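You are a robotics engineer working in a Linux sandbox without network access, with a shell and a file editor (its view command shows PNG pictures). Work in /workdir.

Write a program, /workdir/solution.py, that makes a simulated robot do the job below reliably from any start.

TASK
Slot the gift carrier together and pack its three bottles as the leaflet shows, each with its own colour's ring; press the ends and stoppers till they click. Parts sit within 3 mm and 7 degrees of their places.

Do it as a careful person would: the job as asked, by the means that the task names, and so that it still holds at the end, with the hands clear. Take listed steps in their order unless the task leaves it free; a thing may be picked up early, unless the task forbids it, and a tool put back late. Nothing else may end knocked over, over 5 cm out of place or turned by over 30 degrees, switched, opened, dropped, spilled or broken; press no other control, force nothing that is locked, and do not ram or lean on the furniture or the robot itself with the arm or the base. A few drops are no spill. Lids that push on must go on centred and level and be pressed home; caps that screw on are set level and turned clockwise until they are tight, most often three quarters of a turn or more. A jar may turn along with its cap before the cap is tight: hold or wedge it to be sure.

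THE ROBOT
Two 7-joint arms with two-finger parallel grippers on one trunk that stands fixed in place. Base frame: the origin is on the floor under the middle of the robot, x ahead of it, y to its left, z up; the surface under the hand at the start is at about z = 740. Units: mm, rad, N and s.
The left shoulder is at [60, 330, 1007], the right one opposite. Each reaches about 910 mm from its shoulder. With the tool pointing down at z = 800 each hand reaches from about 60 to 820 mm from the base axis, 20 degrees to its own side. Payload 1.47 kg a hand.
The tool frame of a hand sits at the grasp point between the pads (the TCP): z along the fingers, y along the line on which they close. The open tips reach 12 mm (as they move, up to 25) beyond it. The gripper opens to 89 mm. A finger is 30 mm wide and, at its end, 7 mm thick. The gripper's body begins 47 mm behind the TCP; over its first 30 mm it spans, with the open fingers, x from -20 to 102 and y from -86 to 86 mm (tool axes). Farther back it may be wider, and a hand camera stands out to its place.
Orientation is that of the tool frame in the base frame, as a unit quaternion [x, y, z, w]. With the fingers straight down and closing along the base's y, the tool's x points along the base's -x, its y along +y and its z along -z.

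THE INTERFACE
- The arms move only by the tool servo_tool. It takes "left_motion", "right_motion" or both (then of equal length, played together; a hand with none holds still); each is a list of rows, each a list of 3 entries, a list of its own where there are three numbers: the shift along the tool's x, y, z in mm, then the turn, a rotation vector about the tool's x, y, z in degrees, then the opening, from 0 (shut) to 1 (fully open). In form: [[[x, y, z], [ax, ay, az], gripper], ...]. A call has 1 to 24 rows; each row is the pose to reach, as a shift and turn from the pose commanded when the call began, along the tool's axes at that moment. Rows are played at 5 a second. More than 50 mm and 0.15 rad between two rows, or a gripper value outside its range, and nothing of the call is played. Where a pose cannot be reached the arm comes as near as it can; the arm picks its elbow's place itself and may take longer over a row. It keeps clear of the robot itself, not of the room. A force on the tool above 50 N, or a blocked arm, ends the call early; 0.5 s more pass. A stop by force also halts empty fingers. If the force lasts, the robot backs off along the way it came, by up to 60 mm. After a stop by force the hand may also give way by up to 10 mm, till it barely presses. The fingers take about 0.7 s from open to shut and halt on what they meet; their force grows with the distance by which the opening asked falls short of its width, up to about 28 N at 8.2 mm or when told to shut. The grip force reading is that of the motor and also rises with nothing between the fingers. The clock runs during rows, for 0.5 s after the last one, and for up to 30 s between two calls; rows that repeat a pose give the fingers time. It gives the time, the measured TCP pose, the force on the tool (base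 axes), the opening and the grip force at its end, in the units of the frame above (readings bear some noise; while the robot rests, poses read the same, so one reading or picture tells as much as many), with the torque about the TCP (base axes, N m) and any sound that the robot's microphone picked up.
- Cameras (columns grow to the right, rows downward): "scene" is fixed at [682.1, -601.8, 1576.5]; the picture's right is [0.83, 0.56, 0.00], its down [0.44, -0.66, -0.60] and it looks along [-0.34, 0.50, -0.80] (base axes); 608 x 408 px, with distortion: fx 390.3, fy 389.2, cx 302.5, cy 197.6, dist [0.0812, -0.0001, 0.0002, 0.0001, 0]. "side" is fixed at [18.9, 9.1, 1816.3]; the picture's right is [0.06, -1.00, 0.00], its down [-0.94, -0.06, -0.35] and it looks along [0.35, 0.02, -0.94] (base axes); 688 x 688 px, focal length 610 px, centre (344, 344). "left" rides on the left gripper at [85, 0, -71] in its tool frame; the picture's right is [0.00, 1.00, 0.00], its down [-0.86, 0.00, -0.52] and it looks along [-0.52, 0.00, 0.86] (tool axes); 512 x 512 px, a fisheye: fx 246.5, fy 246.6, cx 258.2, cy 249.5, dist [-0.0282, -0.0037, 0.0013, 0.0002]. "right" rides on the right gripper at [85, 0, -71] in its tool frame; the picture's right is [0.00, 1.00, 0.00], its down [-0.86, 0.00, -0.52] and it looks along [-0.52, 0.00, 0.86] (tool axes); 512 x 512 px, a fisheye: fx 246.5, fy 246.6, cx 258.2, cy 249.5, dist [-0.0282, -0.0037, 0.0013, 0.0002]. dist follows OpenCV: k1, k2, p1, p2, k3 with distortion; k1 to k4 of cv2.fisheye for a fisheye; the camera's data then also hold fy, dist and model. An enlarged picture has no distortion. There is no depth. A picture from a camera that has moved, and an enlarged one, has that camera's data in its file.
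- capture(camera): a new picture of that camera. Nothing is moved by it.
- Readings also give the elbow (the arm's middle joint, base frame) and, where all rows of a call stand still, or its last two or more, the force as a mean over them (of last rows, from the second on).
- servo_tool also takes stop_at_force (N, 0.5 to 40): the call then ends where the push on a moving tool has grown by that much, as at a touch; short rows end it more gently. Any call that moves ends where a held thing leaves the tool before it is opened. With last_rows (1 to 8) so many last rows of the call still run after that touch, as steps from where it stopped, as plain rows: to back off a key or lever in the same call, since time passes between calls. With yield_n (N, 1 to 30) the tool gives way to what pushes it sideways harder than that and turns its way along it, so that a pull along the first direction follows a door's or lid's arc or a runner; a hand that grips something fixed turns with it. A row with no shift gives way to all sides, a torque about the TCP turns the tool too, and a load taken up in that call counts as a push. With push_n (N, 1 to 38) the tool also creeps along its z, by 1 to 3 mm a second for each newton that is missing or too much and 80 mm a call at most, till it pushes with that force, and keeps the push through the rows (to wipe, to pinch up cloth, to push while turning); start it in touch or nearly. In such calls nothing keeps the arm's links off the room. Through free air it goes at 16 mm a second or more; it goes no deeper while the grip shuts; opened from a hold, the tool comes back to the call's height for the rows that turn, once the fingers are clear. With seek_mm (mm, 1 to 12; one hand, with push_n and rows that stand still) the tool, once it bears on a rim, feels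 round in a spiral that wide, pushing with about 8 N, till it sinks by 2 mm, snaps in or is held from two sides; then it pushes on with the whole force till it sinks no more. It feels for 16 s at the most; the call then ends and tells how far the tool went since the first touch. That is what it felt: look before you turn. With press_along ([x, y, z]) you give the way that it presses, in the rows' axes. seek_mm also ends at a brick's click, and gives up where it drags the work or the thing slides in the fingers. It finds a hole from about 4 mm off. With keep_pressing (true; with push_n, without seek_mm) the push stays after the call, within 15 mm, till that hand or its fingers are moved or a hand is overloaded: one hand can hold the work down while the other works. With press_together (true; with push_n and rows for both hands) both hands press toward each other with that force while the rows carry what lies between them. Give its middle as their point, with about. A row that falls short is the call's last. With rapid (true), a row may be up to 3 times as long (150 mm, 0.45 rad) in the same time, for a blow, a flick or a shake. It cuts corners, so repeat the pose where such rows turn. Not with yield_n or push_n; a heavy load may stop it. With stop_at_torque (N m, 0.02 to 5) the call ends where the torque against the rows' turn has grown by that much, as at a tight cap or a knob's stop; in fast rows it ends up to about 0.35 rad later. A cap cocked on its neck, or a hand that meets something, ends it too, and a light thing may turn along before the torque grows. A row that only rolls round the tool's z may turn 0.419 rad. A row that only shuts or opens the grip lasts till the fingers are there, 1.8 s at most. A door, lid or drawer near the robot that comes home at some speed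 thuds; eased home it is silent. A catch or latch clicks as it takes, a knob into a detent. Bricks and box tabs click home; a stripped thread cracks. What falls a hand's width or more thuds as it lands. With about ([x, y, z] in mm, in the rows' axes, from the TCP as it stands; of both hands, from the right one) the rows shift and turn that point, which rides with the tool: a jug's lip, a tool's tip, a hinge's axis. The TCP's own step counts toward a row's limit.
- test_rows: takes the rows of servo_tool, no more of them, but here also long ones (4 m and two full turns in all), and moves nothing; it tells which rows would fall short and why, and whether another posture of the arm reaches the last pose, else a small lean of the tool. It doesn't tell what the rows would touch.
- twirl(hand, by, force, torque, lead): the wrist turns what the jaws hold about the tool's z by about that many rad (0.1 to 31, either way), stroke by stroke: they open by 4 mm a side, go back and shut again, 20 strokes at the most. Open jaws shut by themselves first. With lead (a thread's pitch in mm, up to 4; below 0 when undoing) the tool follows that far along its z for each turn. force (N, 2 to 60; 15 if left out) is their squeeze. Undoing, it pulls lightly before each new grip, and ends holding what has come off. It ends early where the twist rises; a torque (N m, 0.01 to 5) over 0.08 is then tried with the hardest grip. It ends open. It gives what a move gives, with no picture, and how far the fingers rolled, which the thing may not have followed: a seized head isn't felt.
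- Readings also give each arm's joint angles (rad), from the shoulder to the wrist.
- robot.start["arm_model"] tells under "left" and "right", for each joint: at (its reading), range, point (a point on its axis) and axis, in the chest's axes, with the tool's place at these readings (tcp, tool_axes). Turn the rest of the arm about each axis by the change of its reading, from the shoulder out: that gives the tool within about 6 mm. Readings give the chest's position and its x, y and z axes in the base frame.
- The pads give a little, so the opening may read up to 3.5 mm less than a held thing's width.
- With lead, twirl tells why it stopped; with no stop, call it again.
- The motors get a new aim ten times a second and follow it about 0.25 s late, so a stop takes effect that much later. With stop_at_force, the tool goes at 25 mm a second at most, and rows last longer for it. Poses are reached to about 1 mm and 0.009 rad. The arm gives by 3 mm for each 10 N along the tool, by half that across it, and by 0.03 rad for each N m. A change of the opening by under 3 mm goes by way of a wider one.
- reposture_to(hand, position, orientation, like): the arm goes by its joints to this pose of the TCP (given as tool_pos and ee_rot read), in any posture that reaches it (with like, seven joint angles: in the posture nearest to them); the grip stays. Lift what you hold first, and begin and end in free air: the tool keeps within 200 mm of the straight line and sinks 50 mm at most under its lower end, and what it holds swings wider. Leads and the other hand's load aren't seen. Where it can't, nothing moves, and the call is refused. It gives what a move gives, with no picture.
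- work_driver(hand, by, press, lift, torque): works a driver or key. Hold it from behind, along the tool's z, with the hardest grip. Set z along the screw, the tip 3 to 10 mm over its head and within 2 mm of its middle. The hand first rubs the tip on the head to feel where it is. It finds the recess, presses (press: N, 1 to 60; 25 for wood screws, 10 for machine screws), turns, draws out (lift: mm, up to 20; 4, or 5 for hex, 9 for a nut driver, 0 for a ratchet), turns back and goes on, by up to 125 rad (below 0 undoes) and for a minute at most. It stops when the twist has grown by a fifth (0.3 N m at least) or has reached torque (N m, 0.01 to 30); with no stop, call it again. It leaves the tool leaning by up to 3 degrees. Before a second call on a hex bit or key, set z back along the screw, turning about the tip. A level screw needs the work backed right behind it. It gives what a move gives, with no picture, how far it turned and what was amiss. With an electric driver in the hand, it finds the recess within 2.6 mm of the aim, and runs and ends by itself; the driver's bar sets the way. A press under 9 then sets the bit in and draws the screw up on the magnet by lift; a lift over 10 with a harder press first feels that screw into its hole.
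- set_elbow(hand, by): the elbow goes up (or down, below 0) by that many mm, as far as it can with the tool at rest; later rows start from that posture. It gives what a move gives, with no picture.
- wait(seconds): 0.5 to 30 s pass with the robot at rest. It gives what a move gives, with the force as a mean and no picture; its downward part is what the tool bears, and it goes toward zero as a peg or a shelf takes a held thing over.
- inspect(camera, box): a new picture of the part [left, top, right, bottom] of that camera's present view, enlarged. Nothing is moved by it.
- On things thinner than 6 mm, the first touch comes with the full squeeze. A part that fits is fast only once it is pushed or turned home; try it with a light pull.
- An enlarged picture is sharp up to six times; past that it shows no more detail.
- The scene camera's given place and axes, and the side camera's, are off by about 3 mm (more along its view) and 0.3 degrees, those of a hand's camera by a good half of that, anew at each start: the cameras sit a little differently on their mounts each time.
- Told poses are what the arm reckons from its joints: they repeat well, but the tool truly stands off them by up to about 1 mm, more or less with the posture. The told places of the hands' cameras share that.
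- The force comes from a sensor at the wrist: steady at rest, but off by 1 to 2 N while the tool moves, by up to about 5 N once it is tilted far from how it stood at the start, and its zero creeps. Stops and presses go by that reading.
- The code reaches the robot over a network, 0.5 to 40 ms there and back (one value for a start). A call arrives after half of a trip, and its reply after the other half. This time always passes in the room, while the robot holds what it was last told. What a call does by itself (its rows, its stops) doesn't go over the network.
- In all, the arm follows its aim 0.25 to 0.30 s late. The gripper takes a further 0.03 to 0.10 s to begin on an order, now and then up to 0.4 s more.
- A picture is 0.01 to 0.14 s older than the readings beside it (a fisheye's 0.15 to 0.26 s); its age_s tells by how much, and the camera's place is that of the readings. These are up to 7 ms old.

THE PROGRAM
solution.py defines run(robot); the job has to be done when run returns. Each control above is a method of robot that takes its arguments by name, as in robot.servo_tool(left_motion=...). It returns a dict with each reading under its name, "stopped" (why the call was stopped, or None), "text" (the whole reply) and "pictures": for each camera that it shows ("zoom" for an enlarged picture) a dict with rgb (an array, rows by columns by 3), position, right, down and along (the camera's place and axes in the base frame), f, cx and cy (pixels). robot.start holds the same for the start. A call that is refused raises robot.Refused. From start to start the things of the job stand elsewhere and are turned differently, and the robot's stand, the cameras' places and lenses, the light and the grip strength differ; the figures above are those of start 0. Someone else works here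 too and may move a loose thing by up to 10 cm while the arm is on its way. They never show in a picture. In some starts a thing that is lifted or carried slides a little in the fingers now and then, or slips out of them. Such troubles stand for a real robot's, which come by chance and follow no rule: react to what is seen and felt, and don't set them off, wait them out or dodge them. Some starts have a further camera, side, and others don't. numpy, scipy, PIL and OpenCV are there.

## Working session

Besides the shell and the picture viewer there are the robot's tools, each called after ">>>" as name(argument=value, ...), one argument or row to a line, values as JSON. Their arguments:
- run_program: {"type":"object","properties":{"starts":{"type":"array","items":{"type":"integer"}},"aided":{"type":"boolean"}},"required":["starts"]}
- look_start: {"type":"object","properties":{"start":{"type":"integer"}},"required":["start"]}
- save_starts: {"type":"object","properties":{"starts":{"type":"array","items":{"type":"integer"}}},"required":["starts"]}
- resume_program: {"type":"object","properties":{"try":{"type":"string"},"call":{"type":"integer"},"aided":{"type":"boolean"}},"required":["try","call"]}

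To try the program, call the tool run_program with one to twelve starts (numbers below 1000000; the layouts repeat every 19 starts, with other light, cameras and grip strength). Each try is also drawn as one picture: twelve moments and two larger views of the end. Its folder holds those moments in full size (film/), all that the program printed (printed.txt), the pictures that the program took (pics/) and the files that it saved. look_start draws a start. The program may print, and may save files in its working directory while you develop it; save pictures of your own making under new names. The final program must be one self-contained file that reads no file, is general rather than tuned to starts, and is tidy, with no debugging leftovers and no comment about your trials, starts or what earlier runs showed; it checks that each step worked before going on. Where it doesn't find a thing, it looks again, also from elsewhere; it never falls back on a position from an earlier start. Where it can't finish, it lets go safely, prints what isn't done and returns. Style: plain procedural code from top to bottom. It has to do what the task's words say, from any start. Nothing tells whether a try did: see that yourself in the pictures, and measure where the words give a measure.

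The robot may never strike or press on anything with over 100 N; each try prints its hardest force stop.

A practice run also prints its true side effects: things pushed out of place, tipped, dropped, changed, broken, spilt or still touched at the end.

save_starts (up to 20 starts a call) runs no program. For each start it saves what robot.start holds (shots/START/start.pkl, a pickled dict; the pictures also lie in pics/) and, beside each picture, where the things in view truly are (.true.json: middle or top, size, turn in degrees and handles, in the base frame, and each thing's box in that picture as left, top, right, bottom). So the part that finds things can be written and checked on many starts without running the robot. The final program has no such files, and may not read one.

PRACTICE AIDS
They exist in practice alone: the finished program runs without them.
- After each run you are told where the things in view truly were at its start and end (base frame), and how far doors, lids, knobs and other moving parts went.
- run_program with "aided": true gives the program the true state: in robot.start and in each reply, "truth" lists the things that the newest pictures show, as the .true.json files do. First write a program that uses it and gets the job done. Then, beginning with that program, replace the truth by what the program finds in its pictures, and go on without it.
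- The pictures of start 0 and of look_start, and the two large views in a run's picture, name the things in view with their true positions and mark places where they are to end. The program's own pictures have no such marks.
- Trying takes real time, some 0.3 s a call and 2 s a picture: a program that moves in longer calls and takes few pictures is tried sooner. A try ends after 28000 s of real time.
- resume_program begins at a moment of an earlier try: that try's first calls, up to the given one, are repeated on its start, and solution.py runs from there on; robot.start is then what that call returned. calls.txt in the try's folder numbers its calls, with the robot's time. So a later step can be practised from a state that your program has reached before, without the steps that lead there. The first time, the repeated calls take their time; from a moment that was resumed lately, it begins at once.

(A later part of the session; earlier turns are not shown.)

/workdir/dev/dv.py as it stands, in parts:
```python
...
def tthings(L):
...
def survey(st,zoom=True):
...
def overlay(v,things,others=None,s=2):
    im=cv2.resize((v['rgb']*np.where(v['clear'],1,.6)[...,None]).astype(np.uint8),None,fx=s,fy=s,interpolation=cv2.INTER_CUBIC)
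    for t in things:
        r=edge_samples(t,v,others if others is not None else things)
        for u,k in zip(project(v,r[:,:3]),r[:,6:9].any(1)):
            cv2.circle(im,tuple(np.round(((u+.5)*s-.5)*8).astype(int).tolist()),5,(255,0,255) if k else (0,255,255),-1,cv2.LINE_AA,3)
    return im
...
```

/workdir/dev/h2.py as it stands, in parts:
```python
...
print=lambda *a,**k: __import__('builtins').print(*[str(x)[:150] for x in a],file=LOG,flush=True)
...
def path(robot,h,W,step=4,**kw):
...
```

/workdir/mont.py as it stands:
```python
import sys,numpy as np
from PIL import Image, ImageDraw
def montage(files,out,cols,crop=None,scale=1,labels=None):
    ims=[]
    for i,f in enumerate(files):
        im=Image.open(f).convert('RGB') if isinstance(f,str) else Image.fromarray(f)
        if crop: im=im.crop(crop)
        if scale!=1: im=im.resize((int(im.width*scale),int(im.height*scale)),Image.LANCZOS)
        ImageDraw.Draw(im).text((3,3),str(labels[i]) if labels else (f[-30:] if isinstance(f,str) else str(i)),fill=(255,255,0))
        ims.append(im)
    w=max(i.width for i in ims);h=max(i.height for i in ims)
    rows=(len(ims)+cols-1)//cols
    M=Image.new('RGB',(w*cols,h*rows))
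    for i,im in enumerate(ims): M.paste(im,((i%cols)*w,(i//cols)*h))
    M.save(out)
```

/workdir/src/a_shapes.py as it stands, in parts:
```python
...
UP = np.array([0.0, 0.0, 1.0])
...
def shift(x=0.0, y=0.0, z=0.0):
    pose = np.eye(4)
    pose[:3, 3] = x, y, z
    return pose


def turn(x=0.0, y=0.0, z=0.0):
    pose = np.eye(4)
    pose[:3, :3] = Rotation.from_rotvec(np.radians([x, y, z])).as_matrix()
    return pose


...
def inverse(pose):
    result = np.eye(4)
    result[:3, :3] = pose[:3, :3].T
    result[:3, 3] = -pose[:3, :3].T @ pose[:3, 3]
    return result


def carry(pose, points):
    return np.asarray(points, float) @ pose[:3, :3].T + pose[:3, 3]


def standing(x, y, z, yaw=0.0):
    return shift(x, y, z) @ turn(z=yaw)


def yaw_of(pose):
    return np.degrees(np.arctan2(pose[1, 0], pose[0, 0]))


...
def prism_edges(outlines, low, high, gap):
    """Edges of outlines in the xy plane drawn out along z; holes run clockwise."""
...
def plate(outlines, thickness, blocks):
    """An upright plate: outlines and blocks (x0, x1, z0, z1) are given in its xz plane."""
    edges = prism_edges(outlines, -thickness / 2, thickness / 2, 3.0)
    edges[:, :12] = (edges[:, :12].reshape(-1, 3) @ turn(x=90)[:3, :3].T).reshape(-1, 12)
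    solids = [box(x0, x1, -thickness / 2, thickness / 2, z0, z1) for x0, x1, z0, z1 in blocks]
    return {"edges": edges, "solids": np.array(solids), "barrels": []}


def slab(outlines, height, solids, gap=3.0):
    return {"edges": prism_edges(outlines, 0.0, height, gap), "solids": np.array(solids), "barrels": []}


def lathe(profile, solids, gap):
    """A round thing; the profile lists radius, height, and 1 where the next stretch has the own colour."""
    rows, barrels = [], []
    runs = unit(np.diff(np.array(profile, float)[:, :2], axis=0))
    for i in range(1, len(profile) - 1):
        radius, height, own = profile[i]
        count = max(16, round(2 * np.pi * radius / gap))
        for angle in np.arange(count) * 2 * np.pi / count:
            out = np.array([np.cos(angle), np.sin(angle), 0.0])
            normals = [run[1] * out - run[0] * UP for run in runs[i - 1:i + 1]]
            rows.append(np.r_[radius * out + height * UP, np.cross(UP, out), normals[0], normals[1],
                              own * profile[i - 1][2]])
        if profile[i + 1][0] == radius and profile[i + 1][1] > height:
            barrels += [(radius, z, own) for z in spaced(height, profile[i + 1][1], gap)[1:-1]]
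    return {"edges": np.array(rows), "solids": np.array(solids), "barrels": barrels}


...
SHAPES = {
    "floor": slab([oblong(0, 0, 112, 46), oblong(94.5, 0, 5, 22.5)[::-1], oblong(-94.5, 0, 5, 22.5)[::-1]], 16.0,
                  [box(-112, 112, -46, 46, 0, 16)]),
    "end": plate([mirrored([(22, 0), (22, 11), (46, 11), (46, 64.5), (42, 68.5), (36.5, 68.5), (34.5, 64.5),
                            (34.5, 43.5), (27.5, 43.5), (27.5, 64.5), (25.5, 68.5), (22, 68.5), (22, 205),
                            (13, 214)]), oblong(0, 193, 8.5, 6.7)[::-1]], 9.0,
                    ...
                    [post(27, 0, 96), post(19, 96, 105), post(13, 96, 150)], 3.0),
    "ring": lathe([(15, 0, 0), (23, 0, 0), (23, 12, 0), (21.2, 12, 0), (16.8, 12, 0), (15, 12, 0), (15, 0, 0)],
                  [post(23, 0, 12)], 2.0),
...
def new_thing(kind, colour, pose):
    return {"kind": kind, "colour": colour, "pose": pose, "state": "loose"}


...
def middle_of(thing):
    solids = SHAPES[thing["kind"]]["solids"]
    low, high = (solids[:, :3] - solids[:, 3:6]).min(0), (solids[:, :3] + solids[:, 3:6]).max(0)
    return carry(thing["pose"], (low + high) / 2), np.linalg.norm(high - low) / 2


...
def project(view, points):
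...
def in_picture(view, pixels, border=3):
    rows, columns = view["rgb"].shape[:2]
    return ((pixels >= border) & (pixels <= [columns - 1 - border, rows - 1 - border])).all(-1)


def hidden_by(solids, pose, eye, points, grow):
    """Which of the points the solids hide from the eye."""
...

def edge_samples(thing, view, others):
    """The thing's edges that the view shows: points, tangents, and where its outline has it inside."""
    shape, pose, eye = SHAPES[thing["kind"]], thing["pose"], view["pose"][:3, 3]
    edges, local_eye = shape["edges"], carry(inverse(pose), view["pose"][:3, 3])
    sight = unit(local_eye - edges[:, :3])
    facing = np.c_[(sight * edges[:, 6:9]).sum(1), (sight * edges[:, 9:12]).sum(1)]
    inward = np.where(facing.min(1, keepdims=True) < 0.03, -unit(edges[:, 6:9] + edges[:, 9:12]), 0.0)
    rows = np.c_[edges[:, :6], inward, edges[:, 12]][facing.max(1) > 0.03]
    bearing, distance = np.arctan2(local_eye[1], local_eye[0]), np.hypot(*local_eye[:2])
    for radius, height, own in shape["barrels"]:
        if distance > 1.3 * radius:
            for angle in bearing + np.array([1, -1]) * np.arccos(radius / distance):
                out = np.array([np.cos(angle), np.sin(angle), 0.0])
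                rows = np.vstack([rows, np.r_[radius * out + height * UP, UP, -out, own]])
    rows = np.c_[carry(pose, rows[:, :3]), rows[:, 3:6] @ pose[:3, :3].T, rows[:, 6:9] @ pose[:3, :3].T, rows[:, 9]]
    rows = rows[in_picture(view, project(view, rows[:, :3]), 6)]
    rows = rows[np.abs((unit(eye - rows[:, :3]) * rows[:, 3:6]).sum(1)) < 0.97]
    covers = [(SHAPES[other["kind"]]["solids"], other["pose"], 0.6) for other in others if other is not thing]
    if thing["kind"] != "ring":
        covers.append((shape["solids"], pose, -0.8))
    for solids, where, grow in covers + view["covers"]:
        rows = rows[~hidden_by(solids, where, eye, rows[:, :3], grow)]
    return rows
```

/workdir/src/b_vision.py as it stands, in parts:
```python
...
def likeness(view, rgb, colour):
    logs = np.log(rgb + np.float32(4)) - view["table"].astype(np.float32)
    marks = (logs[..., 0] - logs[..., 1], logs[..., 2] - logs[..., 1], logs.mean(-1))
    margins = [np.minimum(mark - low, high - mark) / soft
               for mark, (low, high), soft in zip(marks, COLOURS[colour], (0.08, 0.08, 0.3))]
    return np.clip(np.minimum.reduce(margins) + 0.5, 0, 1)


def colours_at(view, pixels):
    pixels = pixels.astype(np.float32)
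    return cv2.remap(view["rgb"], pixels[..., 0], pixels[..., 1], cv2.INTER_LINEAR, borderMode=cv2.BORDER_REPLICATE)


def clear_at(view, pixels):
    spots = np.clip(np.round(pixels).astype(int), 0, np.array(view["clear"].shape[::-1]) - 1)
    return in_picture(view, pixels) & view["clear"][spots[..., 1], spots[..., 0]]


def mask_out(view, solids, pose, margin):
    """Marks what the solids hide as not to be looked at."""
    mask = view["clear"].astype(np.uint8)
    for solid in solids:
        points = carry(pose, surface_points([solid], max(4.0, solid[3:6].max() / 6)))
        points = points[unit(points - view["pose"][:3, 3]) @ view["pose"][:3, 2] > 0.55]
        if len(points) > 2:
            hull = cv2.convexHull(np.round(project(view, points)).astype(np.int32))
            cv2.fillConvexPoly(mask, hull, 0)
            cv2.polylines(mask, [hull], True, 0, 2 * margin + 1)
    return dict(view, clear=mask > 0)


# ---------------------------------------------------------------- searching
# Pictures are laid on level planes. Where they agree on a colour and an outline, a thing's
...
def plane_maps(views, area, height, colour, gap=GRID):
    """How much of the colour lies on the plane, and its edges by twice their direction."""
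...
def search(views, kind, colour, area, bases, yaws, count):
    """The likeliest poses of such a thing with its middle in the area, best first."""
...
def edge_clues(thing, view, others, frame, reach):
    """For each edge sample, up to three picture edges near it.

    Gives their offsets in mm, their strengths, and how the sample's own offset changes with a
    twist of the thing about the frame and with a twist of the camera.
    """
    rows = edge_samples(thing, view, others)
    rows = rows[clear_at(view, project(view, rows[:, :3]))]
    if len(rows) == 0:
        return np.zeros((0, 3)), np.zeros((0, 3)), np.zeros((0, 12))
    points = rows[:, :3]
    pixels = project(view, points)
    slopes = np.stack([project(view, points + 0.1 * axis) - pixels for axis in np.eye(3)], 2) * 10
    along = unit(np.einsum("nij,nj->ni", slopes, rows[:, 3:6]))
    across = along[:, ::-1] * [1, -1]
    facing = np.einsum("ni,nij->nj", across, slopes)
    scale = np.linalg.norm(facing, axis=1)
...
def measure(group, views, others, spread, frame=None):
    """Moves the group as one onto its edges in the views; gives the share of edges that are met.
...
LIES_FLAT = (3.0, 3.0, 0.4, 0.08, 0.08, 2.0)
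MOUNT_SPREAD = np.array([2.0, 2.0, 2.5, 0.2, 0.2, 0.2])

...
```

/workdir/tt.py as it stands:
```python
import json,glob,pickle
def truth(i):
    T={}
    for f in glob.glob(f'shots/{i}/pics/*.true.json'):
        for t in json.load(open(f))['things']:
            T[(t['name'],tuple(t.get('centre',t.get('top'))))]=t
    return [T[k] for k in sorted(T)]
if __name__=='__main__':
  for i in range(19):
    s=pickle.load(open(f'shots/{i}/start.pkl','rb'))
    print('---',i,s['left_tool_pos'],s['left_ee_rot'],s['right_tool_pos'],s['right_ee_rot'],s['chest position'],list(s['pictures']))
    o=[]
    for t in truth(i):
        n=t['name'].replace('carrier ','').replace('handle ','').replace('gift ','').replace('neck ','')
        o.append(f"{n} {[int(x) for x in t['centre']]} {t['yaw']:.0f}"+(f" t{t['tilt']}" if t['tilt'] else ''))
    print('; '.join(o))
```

```bash
cd /workdir; sed -i 's/MOUNT_SPREAD = np.array(\[2.0, 2.0, 2.5,/MOUNT_SPREAD = np.array([2.0, 2.0, 3.0,/' src/b_vision.py
cat > src/c_find.py <<'E'


# ---------------------------------------------------------------- finding the things

KIT = [("end", "light", 79, 100, 0), ("end", "light", 79, 52, 0), ("divider", "dark", 79, 4, 0),
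       ("divider", "dark", 79, -42, 0), ("side", "light", -76, 0, 90), ("side", "light", -121, 0, 90)]
WANTED = ([("floor", "dark", 1)] + [("bottle", colour, 1) for colour in BOTTLE_ORDER]
          + [("ring", colour, 1) for colour in BOTTLE_ORDER]
          + [("stopper", "dark", 3), ("peg", "green", 2), ("end", "light", 2), ("side", "light", 2),
             ("divider", "dark", 2), ("bar", "dark", 1)])
ROUND = ("bottle", "ring", "stopper", "peg")
LEAST_SCORE = {"floor": 1.3, "bottle": 0.9, "ring": 1.15, "stopper": 1.25, "peg": 1.05, "end": 1.1, "side": 1.25,
               "divider": 1.4, "bar": 1.35}
BAR_ON_EDGE = shift(y=6, z=8) @ turn(x=90)


def of_kind(things, kind, colour=None):
    return [thing for thing in things if thing["kind"] == kind and colour in (None, thing["colour"])]


def table_extent(views):
    """Near, far, right and left edge of the table top."""
    area, gap = (0, 1300, -1000, 1000), 5.0
    share = cv2.blur(plane_maps(views, area, TABLE, "table", gap)[0][0], (3, 3)) > 0.3
    _, labels, stats, _ = cv2.connectedComponentsWithStats(share.astype(np.uint8))
    share = np.isin(labels, 1 + np.flatnonzero(stats[1:, 4] > 0.15 * stats[1:, 4].max()))
    xs, ys = np.flatnonzero(share.sum(1) > 30), np.flatnonzero(share.sum(0) > 30)
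    return np.array([area[0] + gap * xs[0], area[0] + gap * xs[-1], area[2] + gap * ys[0], area[2] + gap * ys[-1]])


def ground_under(things, point):
    for tray_ in of_kind(things, "parts tray") + of_kind(things, "bottle tray"):
        if (np.abs(carry(inverse(tray_["pose"]), point)[:2]) < [146, 127]).all():
            return TRAY_FLOOR
    return TABLE


def stand_on_ground(thing, things):
    thing["pose"] = standing(*thing["pose"][:2, 3], ground_under(things, thing["pose"][:3, 3]), yaw_of(thing["pose"]))


def find_leaflet(views, area):
    for score, pose in search(views, "leaflet", "paper", area, [TABLE], np.arange(-40, 41, 2), 1):
        leaflet = new_thing("leaflet", "paper", pose @ shift(-20) @ LEAFLET_LEAN)
        if score + measure([leaflet], views, [], (6, 6, 2, 0.5, 1, 2)) > 1.1:
            return [leaflet]
    return []


def find_trays(views, area, things):
    """Both trays, and the plates that stand in the holders of one of them."""
    places = search(views, "parts tray", "grey", area, [TABLE], np.arange(-30, 31, 2), 12)
    trials = []
    for score, pose in places:
        group = [new_thing("parts tray", "grey", pose)]
        group += [new_thing(kind, colour, pose @ standing(x, y, 6, yaw)) for kind, colour, x, y, yaw in KIT]
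        if score > 0.55 and all(np.abs(pose - trial[1][0]["pose"])[:2, 3].max() > 12 for trial in trials):
            trials.append((measure(group, views, things + group, (8, 8, 0.5, 0.1, 0.1, 2)), group))
    found = []
    if trials and max(trial[0] for trial in trials) > 0.3:
        group = max(trials, key=lambda trial: trial[0])[1]
        found = group[:1] + [plate_ for plate_ in group[1:]
                             if measure([plate_], views, things + group, (1, 1, 0.5, 0.2, 0.2, 0.5)) > 0.3]
    for score, pose in places:
        if score > 0.6 and all(np.abs(pose - tray_["pose"])[:2, 3].max() > 230 for tray_ in found[:1]):
            found.append(new_thing("bottle tray", "grey", pose))
            measure(found[-1:], views, things + found, (5, 3, 0.5, 0.1, 0.1, 1))
            break
    return found


def overlaps(thing, other):
    points = carry(thing["pose"], SHAPES[thing["kind"]]["edges"][:, :3])
    points = carry(inverse(other["pose"]), points + 0.3 * (middle_of(thing)[0] - points))
    solids = SHAPES[other["kind"]]["solids"]
    offsets = np.abs(points[:, None] - solids[:, :3])
    offsets[..., 0] = np.where(solids[:, 6] > 0, np.hypot(offsets[..., 0], offsets[..., 1]), offsets[..., 0])
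    return (offsets < solids[:, 3:6]).all(2).any(1).mean() > 0.25


def find_kind(views, kind, colour, area, things, count):
    """Up to that many things of the kind that are not yet among the things, the plainest first."""
    yaws = [0] if kind in ROUND else np.arange(0, 180, {"floor": 3, "end": 6, "divider": 5}.get(kind, 2))
    bases = {"bar": [TABLE + 2, TABLE + 14], "floor": [TABLE]}.get(kind, [TABLE + 3])
    solid = [other for other in things if "tray" not in other["kind"]]
    trials = []
    for score, pose in search(views, kind, colour, area, bases, yaws, count + (2 if kind in ROUND else 6)):
        for lie in [np.eye(4)] + [BAR_ON_EDGE] * (kind == "bar"):
            thing = new_thing(kind, colour, pose @ lie)
            if kind == "bar":
                met = measure([thing], views, things, (3, 3, 5, 1, 1.5, 1.5), pose)
            else:
                stand_on_ground(thing, things)
                met = measure([thing], views, things, (3, 3, 1.5, 0.1, 0.1, 0.1 if kind in ROUND else 2))
            trials.append((score + met, thing))
    found = []
    for score, thing in sorted(trials, key=lambda trial: -trial[0]):
        thing["score"] = score
        if score > LEAST_SCORE[kind] and not any(overlaps(thing, other) for other in solid + found):
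            found.append(thing)
    return found[:count]


def missing_from(things):
    return [(kind, colour, count - len(of_kind(things, kind, colour))) for kind, colour, count in WANTED
            if len(of_kind(things, kind, colour)) < count]


def find_things(views, table, things):
    """Adds to the things what they lack and the views show."""
    area = table + [4, -80, 10, -10]
    if not of_kind(things, "leaflet"):
        things += find_leaflet(views, area)
    for leaflet in of_kind(things, "leaflet"):
        views = [mask_out(view, SHAPES["leaflet"]["solids"], leaflet["pose"], 0) for view in views]
    if not of_kind(things, "parts tray") + of_kind(things, "bottle tray"):
        things += find_trays(views, area, things)
    for kind, colour, count in missing_from(things):
        things += find_kind(views, kind, colour, area, things, count)
E
cat > dev/t7.py <<'E'
import sys; sys.path.insert(0,'/workdir/dev')
from dv import *
for st in map(int,sys.argv[1:]):
    V=survey(st); F=survey(st,False); T=tthings(truth(st%19)); t0=time.time()
    tb=table_extent(F); tb1=table_extent([F[3],F[7]]); W=[]; find_things(V,tb,W); o=[]
    for t in W:
        d=[(np.linalg.norm(middle_of(u)[0][:2]-middle_of(t)[0][:2]),u) for u in T if u['kind']==t['kind'] and u['colour']==t['colour']]
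        s=f"{t['kind'][:4]}"+(f"{t['score']:.2f}" if 'score' in t else '')
        if d and t['kind']!='stopper':
            e,u=min(d,key=lambda a:a[0]); dz=middle_of(t)[0][2]-middle_of(u)[0][2]
            if e>4 or abs(dz)>4 or abs(t['pose'][2,2]-u['pose'][2,2])>.1: s+=f"[{e:.0f},z{dz:.0f},{t['pose'][2,2]:.1f}]"
            elif 'score' not in t: continue
        elif t['kind']!='stopper': s+=f"({t['pose'][0,3]:.0f},{t['pose'][1,3]:.0f},{yaw_of(t['pose']):.0f})"
        o.append(s)
    print(st,f'{time.time()-t0:.0f}s',tb,tb1-tb,'MISSING' if missing_from(W) else '',missing_from(W),*o,flush=True)
    pickle.dump((tb,W),open(f'v/w{st%19}.pkl','wb'))
E
python3 dev/t7.py $(seq 19 28) > v/o1 2>&1 & python3 dev/t7.py $(seq 29 37) > v/o2 2>&1; wait; cat v/o1 v/o2
```

```text
19 14s [ 200.  890. -565.  675.] [  0.  -5.   5. -10.]  [] leaf(615,94,7) part(400,362,-1) bott(399,-236,0) floo1.85 bott1.23 bott1.35 bott1.20 ring1.81 ring1.74 ring1.65 stop1.84 stop1.73 stop1.69 peg1.79 peg1.65 bar1.62
20 14s [ 350. 1045. -520.  730.] [  0.  -5.   0. -15.] MISSING [('bottle', 'yellow', 1), ('bar', 'dark', 1)] leaf(747,11,-7) part(552,398,0) end[4,z-1,1.0] end[5,z-1,1.0] divi[5,z-2,1.0] divi[5,z-2,1.0] side[5,z-2,1.0] side[5,z-2,1.0] bott(548,-186,0) floo1.47[5,z-2,1.0] bott1.01[239,z7,1.0] bott0.98 ring1.46 ring1.41 ring1.72[4,z1,1.0] stop1.41 stop1.40 stop1.38 peg1.62[4,z-3,1.0] peg1.30[5,z-3,1.0]
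21 17s [ 345. 1040. -620.  630.] [  0. -15.   5.  -5.]  [] leaf(757,-0,2) part(547,296,0) bott(542,-283,-0) floo1.72 bott1.13[5,z0,1.0] bott1.35[4,z1,1.0] bott0.93 ring1.73[5,z2,1.0] ring1.69[5,z1,1.0] ring1.62[5,z1,1.0] stop1.93 stop1.66 stop1.60 peg1.73 peg1.72 bar1.73
22 15s [ 400. 1090. -565.  680.] [  0. -10.   5. -10.] MISSING [('ring', 'yellow', 1), ('bar', 'dark', 1)] leaf(805,66,-3) part(604,368,-1) bott(595,-235,-0) floo1.61 bott1.19 bott1.01 bott1.03 ring1.84 ring1.74 stop1.86 stop1.71 stop1.53 peg1.51 peg1.33
23 15s [ 250.  945. -565.  680.] [-5. -5.  5. -5.]  [] leaf(666,142,-5) part(446,347,0) bott(449,-231,0) floo1.86 bott1.06[355,z7,1.0] bott0.94[100,z1,1.0] bott0.92[304,z-5,1.0] ring1.61 ring1.77 ring1.58 stop1.96 stop1.92 stop1.69 peg1.62 peg1.49 bar1.77
24 15s [ 350. 1040. -610.  630.] [  0. -10.  10.  -5.]  [] leaf(753,49,-0) part(547,296,0) bott(537,-276,0) floo1.90 bott1.16 bott1.24 bott1.11 ring1.79 ring1.37 ring1.44 stop1.78 stop1.72 stop1.60 peg1.77 peg1.75 bar1.94
25 16s [ 400. 1095. -715.  530.] [  0. -10.  10.   0.]  [] leaf(792,22,-1) part(596,193,0) bott(597,-385,0) floo1.81 bott1.14 bott1.09 bott1.16 ring1.68[4,z-1,1.0] ring1.54 ring1.63 stop1.83 stop1.83 stop1.78 peg1.57 peg1.39 bar1.72
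26 15s [ 400. 1090. -620.  625.] [  0. -15.  10.  -5.] MISSING [('bottle', 'blue', 1), ('peg', 'green', 1)] leaf(812,54,10) part(591,301,-8) bott(594,-287,-0) floo1.55 bott0.95[276,z7,1.0] bott1.11 ring1.79 ring1.55 ring1.44 stop1.86 stop1.52 stop1.50 peg1.25 bar1.37[272,z1,0.0]
27 15s [ 300.  985. -565.  680.] [  0.  -5.  10. -10.] MISSING [('stopper', 'dark', 1), ('bar', 'dark', 1)] leaf(703,75,8) part(498,312,-3) bott(497,-234,-0) floo1.95 bott1.16 bott1.34 bott1.21 ring1.68 ring1.76[1,z-4,1.0] ring1.89 stop1.62 stop1.47 peg1.74[1,z-4,1.0] peg1.38
28 16s [ 250.  945. -660.  580.] [  0. -10.   5.  -5.]  [] leaf(637,-85,4) part(448,245,0) bott(447,-331,0) floo2.13 bott1.19 bott1.29 bott1.17 ring1.76 ring1.73 ring1.70 stop1.89 stop1.80 stop1.75 peg1.61 peg1.53 bar1.90
29 15s [ 245.  940. -565.  680.] [  0. -10.   5.  -5.]  [] leaf(667,31,11) part(436,347,1) bott(445,-234,0) floo1.91 bott1.16 bott1.21 bott0.99 ring1.90 ring1.49 ring1.82 stop1.94 stop1.83 stop1.81 peg1.86 peg1.78 bar1.97
30 14s [ 250.  940. -565.  680.] [ -5.  -5.   5. -10.]  [] leaf(649,60,-2) part(443,343,-2) bott(447,-236,0) floo1.97 bott1.21 bott1.39 bott1.09 ring1.87 ring1.30 ring1.64 stop1.81 stop1.66 stop1.61 peg1.75 peg1.73 bar1.96
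31 15s [ 300.  990. -710.  530.] [ -5. -10.  30.  -5.]  [] leaf(712,-7,0) part(494,205,8) bott(498,-386,0) floo1.99 bott1.22 bott1.35 bott1.26 ring1.71 ring1.60 ring1.90 stop1.98 stop1.92 stop1.77 peg1.55 peg1.49 bar2.07
32 15s [ 250.  945. -615.  635.] [  0. -10.   5.  -5.]  [] leaf(630,64,1) part(447,294,1) bott(450,-281,0) floo2.07 bott1.17 bott1.29[4,z3,1.0] bott1.13 ring1.72 ring1.71 ring1.73 stop1.83 stop1.79 stop1.57 peg1.76 peg1.35 bar1.72
33 15s [ 350. 1040. -665.  575.] [  0. -10.  10.  -5.]  [] leaf(715,-152,-1) part(535,266,3) bott(545,-334,-0) floo1.94 bott1.25 bott1.00 bott1.21 ring1.90 ring1.52 ring1.56 stop1.90 stop1.82 stop1.64 peg1.60 peg1.46 bar1.86
34 16s [ 250.  940. -515.  735.] [  0.  -5.   5. -15.]  [] leaf(630,187,1) part(416,368,1) bott(448,-184,0) floo2.02 bott1.20 bott1.28 bott0.96 ring1.52[2,z-4,1.0] ring1.70 ring1.62 stop1.70 stop1.60 stop1.57 peg1.44 peg1.44 bar1.87
35 15s [ 295.  990. -565.  680.] [  0. -10.   5. -10.]  [] leaf(711,47,12) part(494,335,0) bott(498,-231,-0) floo1.94 bott1.22 bott1.35 bott1.18 ring1.87 ring1.63 ring1.44 stop1.82 stop1.58 stop1.58 peg1.73 peg1.67 bar1.88
36 16s [ 350. 1045. -565.  680.] [  0. -10.   5.  -5.]  [] leaf(762,51,-4) part(548,346,0) bott(547,-235,0) floo2.11 bott1.19 bott1.32 bott1.02 ring1.80 ring1.49 ring1.46 stop1.89 stop1.82 stop1.64 peg1.78 peg1.74 bar1.62
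37 16s [ 395. 1085. -515.  730.] [  5. -15.  10.  -5.] MISSING [('bar', 'dark', 1)] leaf(813,111,-2) part(595,399,-3) end[4,z1,1.0] divi[5,z1,1.0] divi[4,z1,1.0] side[5,z2,1.0] side[5,z2,1.0] bott(594,-184,0) floo1.70[5,z2,1.0] bott1.02 bott1.25 bott0.97 ring1.57 ring1.27[2,z-6,1.0] ring1.51[4,z-1,1.0] stop1.66 stop1.61 stop1.56 peg1.52[5,z4,1.0] peg1.42
```

```bash
cd /workdir; python3 - <<'E'
s=open('src/a_shapes.py').read()
s=s.replace('''    return {"edges": edges, "solids": np.array(solids), "barrels": []}''','''    return {"edges": edges, "solids": np.array(solids), "barrels": [], "patches": edges[:, :3] * [1, 0.4, 1]}''')
s=s.replace('''    return {"edges": prism_edges(outlines, 0.0, height, gap), "solids": np.array(solids), "barrels": []}''',
'''    edges = prism_edges(outlines, 0.0, height, gap)
    return {"edges": edges, "solids": np.array(solids), "barrels": [],
            "patches": edges[edges[:, 2] == height, :3] * [0.97, 0.6, 1]}''')
s=s.replace('''    rows, barrels = [], []
''','''    rows, barrels, patches = [], [], []
''')
s=s.replace('''                              own * profile[i - 1][2]])
''','''                              own * profile[i - 1][2]])
            if own:
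                patches.append((radius + profile[i + 1][0]) / 2 * out + (height + profile[i + 1][1]) / 2 * UP)
''')
s=s.replace('''"barrels": barrels}''','''"barrels": barrels, "patches": np.array(patches)}''')
s=s.replace("(21.2, 12, 0), (16.8","(21.2, 12, 1), (16.8")
s=s.replace('''    covers = [(SHAPES[other["kind"]]["solids"], other["pose"], 0.6) for other in others if other is not thing]
    if thing["kind"] != "ring":
        covers.append((shape["solids"], pose, -0.8))
    for solids, where, grow in covers + view["covers"]:
        rows = rows[~hidden_by(solids, where, eye, rows[:, :3], grow)]
    return rows''','''    return rows_in_sight(rows, thing, view, others)''')
s=s.replace('''    rows = rows[in_picture(view, project(view, rows[:, :3]), 6)]
''','')
s=s.replace('''def edge_samples(''','''def clear_at(view, pixels):
    spots = np.clip(np.round(pixels).astype(int), 0, np.array(view["clear"].shape[::-1]) - 1)
    return in_picture(view, pixels) & view["clear"][spots[..., 1], spots[..., 0]]


def rows_in_sight(rows, thing, view, others):
    """Those rows whose first three columns are a point of the thing that the view shows."""
    rows, eye = rows[clear_at(view, project(view, rows[:, :3]))], view["pose"][:3, 3]
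    middle, size = middle_of(thing)
    for other in [other for other in others if other is not thing] + [thing] * (thing["kind"] != "ring"):
        centre, radius = middle_of(other)
        along = np.clip((centre - middle) @ (eye - middle) / ((eye - middle) @ (eye - middle)), 0, 1)
        if len(rows) and np.linalg.norm(middle + along * (eye - middle) - centre) < size + radius:
            grow = -0.8 if other is thing else 0.6
            rows = rows[~hidden_by(SHAPES[other["kind"]]["solids"], other["pose"], eye, rows[:, :3], grow)]
    return rows


def edge_samples(''')
open('src/a_shapes.py','w').write(s)
s=open('src/b_vision.py').read()
a=s.index('def clear_at'); b=s.index('def mask_out'); s=s[:a]+s[b:]
s=s.replace('''    rows = rows[clear_at(view, project(view, rows[:, :3]))]
    if len''','''    if len''')
s=s.replace('''def mask_out''','''def colour_share(thing, views, others):
    """How much of the thing has its own colour in the views."""
    shares = []
    for view in views:
        points = rows_in_sight(carry(thing["pose"], SHAPES[thing["kind"]]["patches"]), thing, view, others)
        if len(points):
            shares += list(likeness(view, colours_at(view, project(view, points)[None]), thing["colour"])[0])
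    return float(np.mean(shares)) if shares else 0.0


def mask_out''')
open('src/b_vision.py','w').write(s)
s=open('src/c_find.py').read()
s=s.replace("trials.append((score + met, thing))","thing['parts']=(score,met,colour_share(thing, views, things))\n            trials.append((score + met + colour_share(thing, views, things), thing))")
s=s.replace('''        thing["score"] = score
''','''        thing["score"] = score; ALL.append(thing)
''').replace("KIT = [","ALL=[]\nKIT = [",1)
s=s.replace('''{"floor": 1.3, "bottle": 0.9, "ring": 1.15, "stopper": 1.25, "peg": 1.05, "end": 1.1, "side": 1.25,
               "divider": 1.4, "bar": 1.35}''','''{"floor": 1.9, "bottle": 1.45, "ring": 1.6, "stopper": 1.9, "peg": 1.6, "end": 1.7, "side": 1.9,
               "divider": 2.0, "bar": 1.9}''')
open('src/c_find.py','w').write(s)
E
cat > dev/t7.py <<'E'
import sys; sys.path.insert(0,'/workdir/dev')
from dv import *
for st in map(int,sys.argv[1:]):
    V=survey(st); F=survey(st,False); T=tthings(truth(st%19)); t0=time.time(); ALL.clear()
    tb=table_extent(F); W=[]; find_things(V,tb,W); o=[]; fl={}
    for t in ALL:
        d=[np.linalg.norm(middle_of(u)[0][:2]-middle_of(t)[0][:2]) for u in T if u['kind']==t['kind'] and u['colour']==t['colour']]
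        ok=min(d)<8 if t['kind']!='stopper' else t['parts'][0]>.8
        fl.setdefault((t['kind'],ok),[]).append((t['score'],t['parts'],t))
    for k in ('floor','bottle','ring','stopper','peg','bar'):
        g=(max if k in('bar','floor') else min)(fl.get((k,True),[(0,(0,0,0))]),key=lambda a:a[0]); b=max(fl.get((k,False),[(0,(0,0,0))]),key=lambda a:a[0])
        o.append(f"{k[:4]} {g[0]:.2f}/{b[0]:.2f}"+(f"{np.array(g[1])}{np.array(b[1])}" if g[0]-b[0]<.35 or g[0]<LEAST_SCORE[k]+.1 else ''))
    print(st,f'{time.time()-t0:.0f}s',missing_from(W),*o,[round(t['pose'][2,2]) for t in of_kind(W,'bar')],flush=True)
    pickle.dump((tb,W),open(f'v/w{st%19}.pkl','wb'))
    if missing_from(W): montage([overlay(V[i],W,s=1) for i in (0,2,3,4,6,7)],'v/a%d.png'%st,3)
E
python3 dev/t7.py $(seq 19 28) > v/o1 2>&1 & python3 dev/t7.py $(seq 29 37) > v/o2 2>&1; wait; cat v/o1 v/o2
```

```text
19 15s [] floo 2.78/1.49 bott 2.06/1.12 ring 2.56/1.02 stop 2.35/1.69 peg 2.49/0.73 bar 2.58/2.04 [1]
20 17s [] floo 2.33/1.46 bott 1.60/1.05 ring 2.18/1.08 stop 2.02/1.45 peg 2.03/0.32 bar 2.48/1.92 [0]
21 17s [] floo 2.61/1.24 bott 1.72/1.16 ring 2.42/1.29 stop 2.46/1.28 peg 2.53/0.32 bar 2.58/1.81 [1]
22 16s [] floo 2.48/1.16 bott 1.71/1.21 ring 1.75/1.14 stop 2.17/1.29 peg 2.15/0.44 bar 2.14/2.19[0.76 0.49 0.89][1.01 0.29 0.89] [1]
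23 17s [] floo 2.83/2.45 bott 1.79/1.06 ring 2.35/1.12 stop 2.61/1.20 peg 2.26/0.68 bar 2.75/2.30 [1]
24 16s [] floo 2.80/1.39 bott 1.92/1.01 ring 2.01/0.93 stop 2.32/1.77 peg 2.55/0.58 bar 2.90/1.80 [1]
25 16s [] floo 2.71/1.70 bott 1.71/0.98 ring 2.33/1.03 stop 2.51/1.62 peg 2.08/0.57 bar 2.65/2.05 [1]
26 16s [] floo 2.37/1.63 bott 1.76/0.95 ring 2.14/0.94 stop 2.20/1.32 peg 1.79/0.56 bar 2.10/1.98[0.83 0.41 0.85][1.   0.37 0.61] [1]
27 15s [('bar', 'dark', 1)] floo 2.88/1.09 bott 1.98/1.13 ring 2.65/1.25 stop 2.12/1.94[0.94 0.53 0.65][0.55 0.53 0.86] peg 2.22/0.39 bar 1.73/1.74[0.9  0.39 0.44][0.68 0.15 0.91] []
28 16s [] floo 3.08/1.77 bott 2.01/1.05 ring 2.70/1.05 stop 2.51/1.16 peg 2.33/0.47 bar 2.86/2.09 [1]
29 16s [] floo 2.85/2.16 bott 1.84/1.01 ring 2.49/1.21 stop 2.64/1.38 peg 2.51/0.64 bar 2.93/1.80 [1]
30 17s [] floo 2.89/1.46 bott 1.98/1.17 ring 2.03/1.07 stop 2.33/1.60 peg 2.59/0.64 bar 2.92/1.95 [1]
31 16s [] floo 2.93/1.27 bott 2.13/1.10 ring 2.54/1.27 stop 2.47/1.41 peg 2.34/0.71 bar 3.02/2.02 [1]
32 16s [] floo 3.02/1.16 bott 1.93/1.39 ring 2.45/1.30 stop 2.43/1.70 peg 2.22/0.61 bar 2.65/1.64 [1]
33 15s [] floo 2.85/1.53 bott 1.71/1.08 ring 2.31/0.99 stop 2.33/1.70 peg 2.23/0.48 bar 2.81/1.69 [1]
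34 16s [] floo 2.98/1.76 bott 1.86/1.04 ring 2.47/1.06 stop 2.22/1.60 peg 2.28/0.50 bar 2.84/1.96 [1]
35 16s [] floo 2.89/1.17 bott 2.10/1.11 ring 2.24/1.08 stop 2.28/1.28 peg 2.46/0.49 bar 2.81/1.92 [1]
36 16s [] floo 3.02/1.30 bott 1.90/1.12 ring 2.45/1.12 stop 2.54/1.69 peg 2.54/0.61 bar 2.57/1.99 [1]
37 15s [] floo 2.57/1.25 bott 1.71/1.07 ring 2.13/1.00 stop 2.27/1.30 peg 2.17/0.66 bar 2.03/2.17[0.66 0.48 0.89][0.96 0.39 0.82] [0]
```

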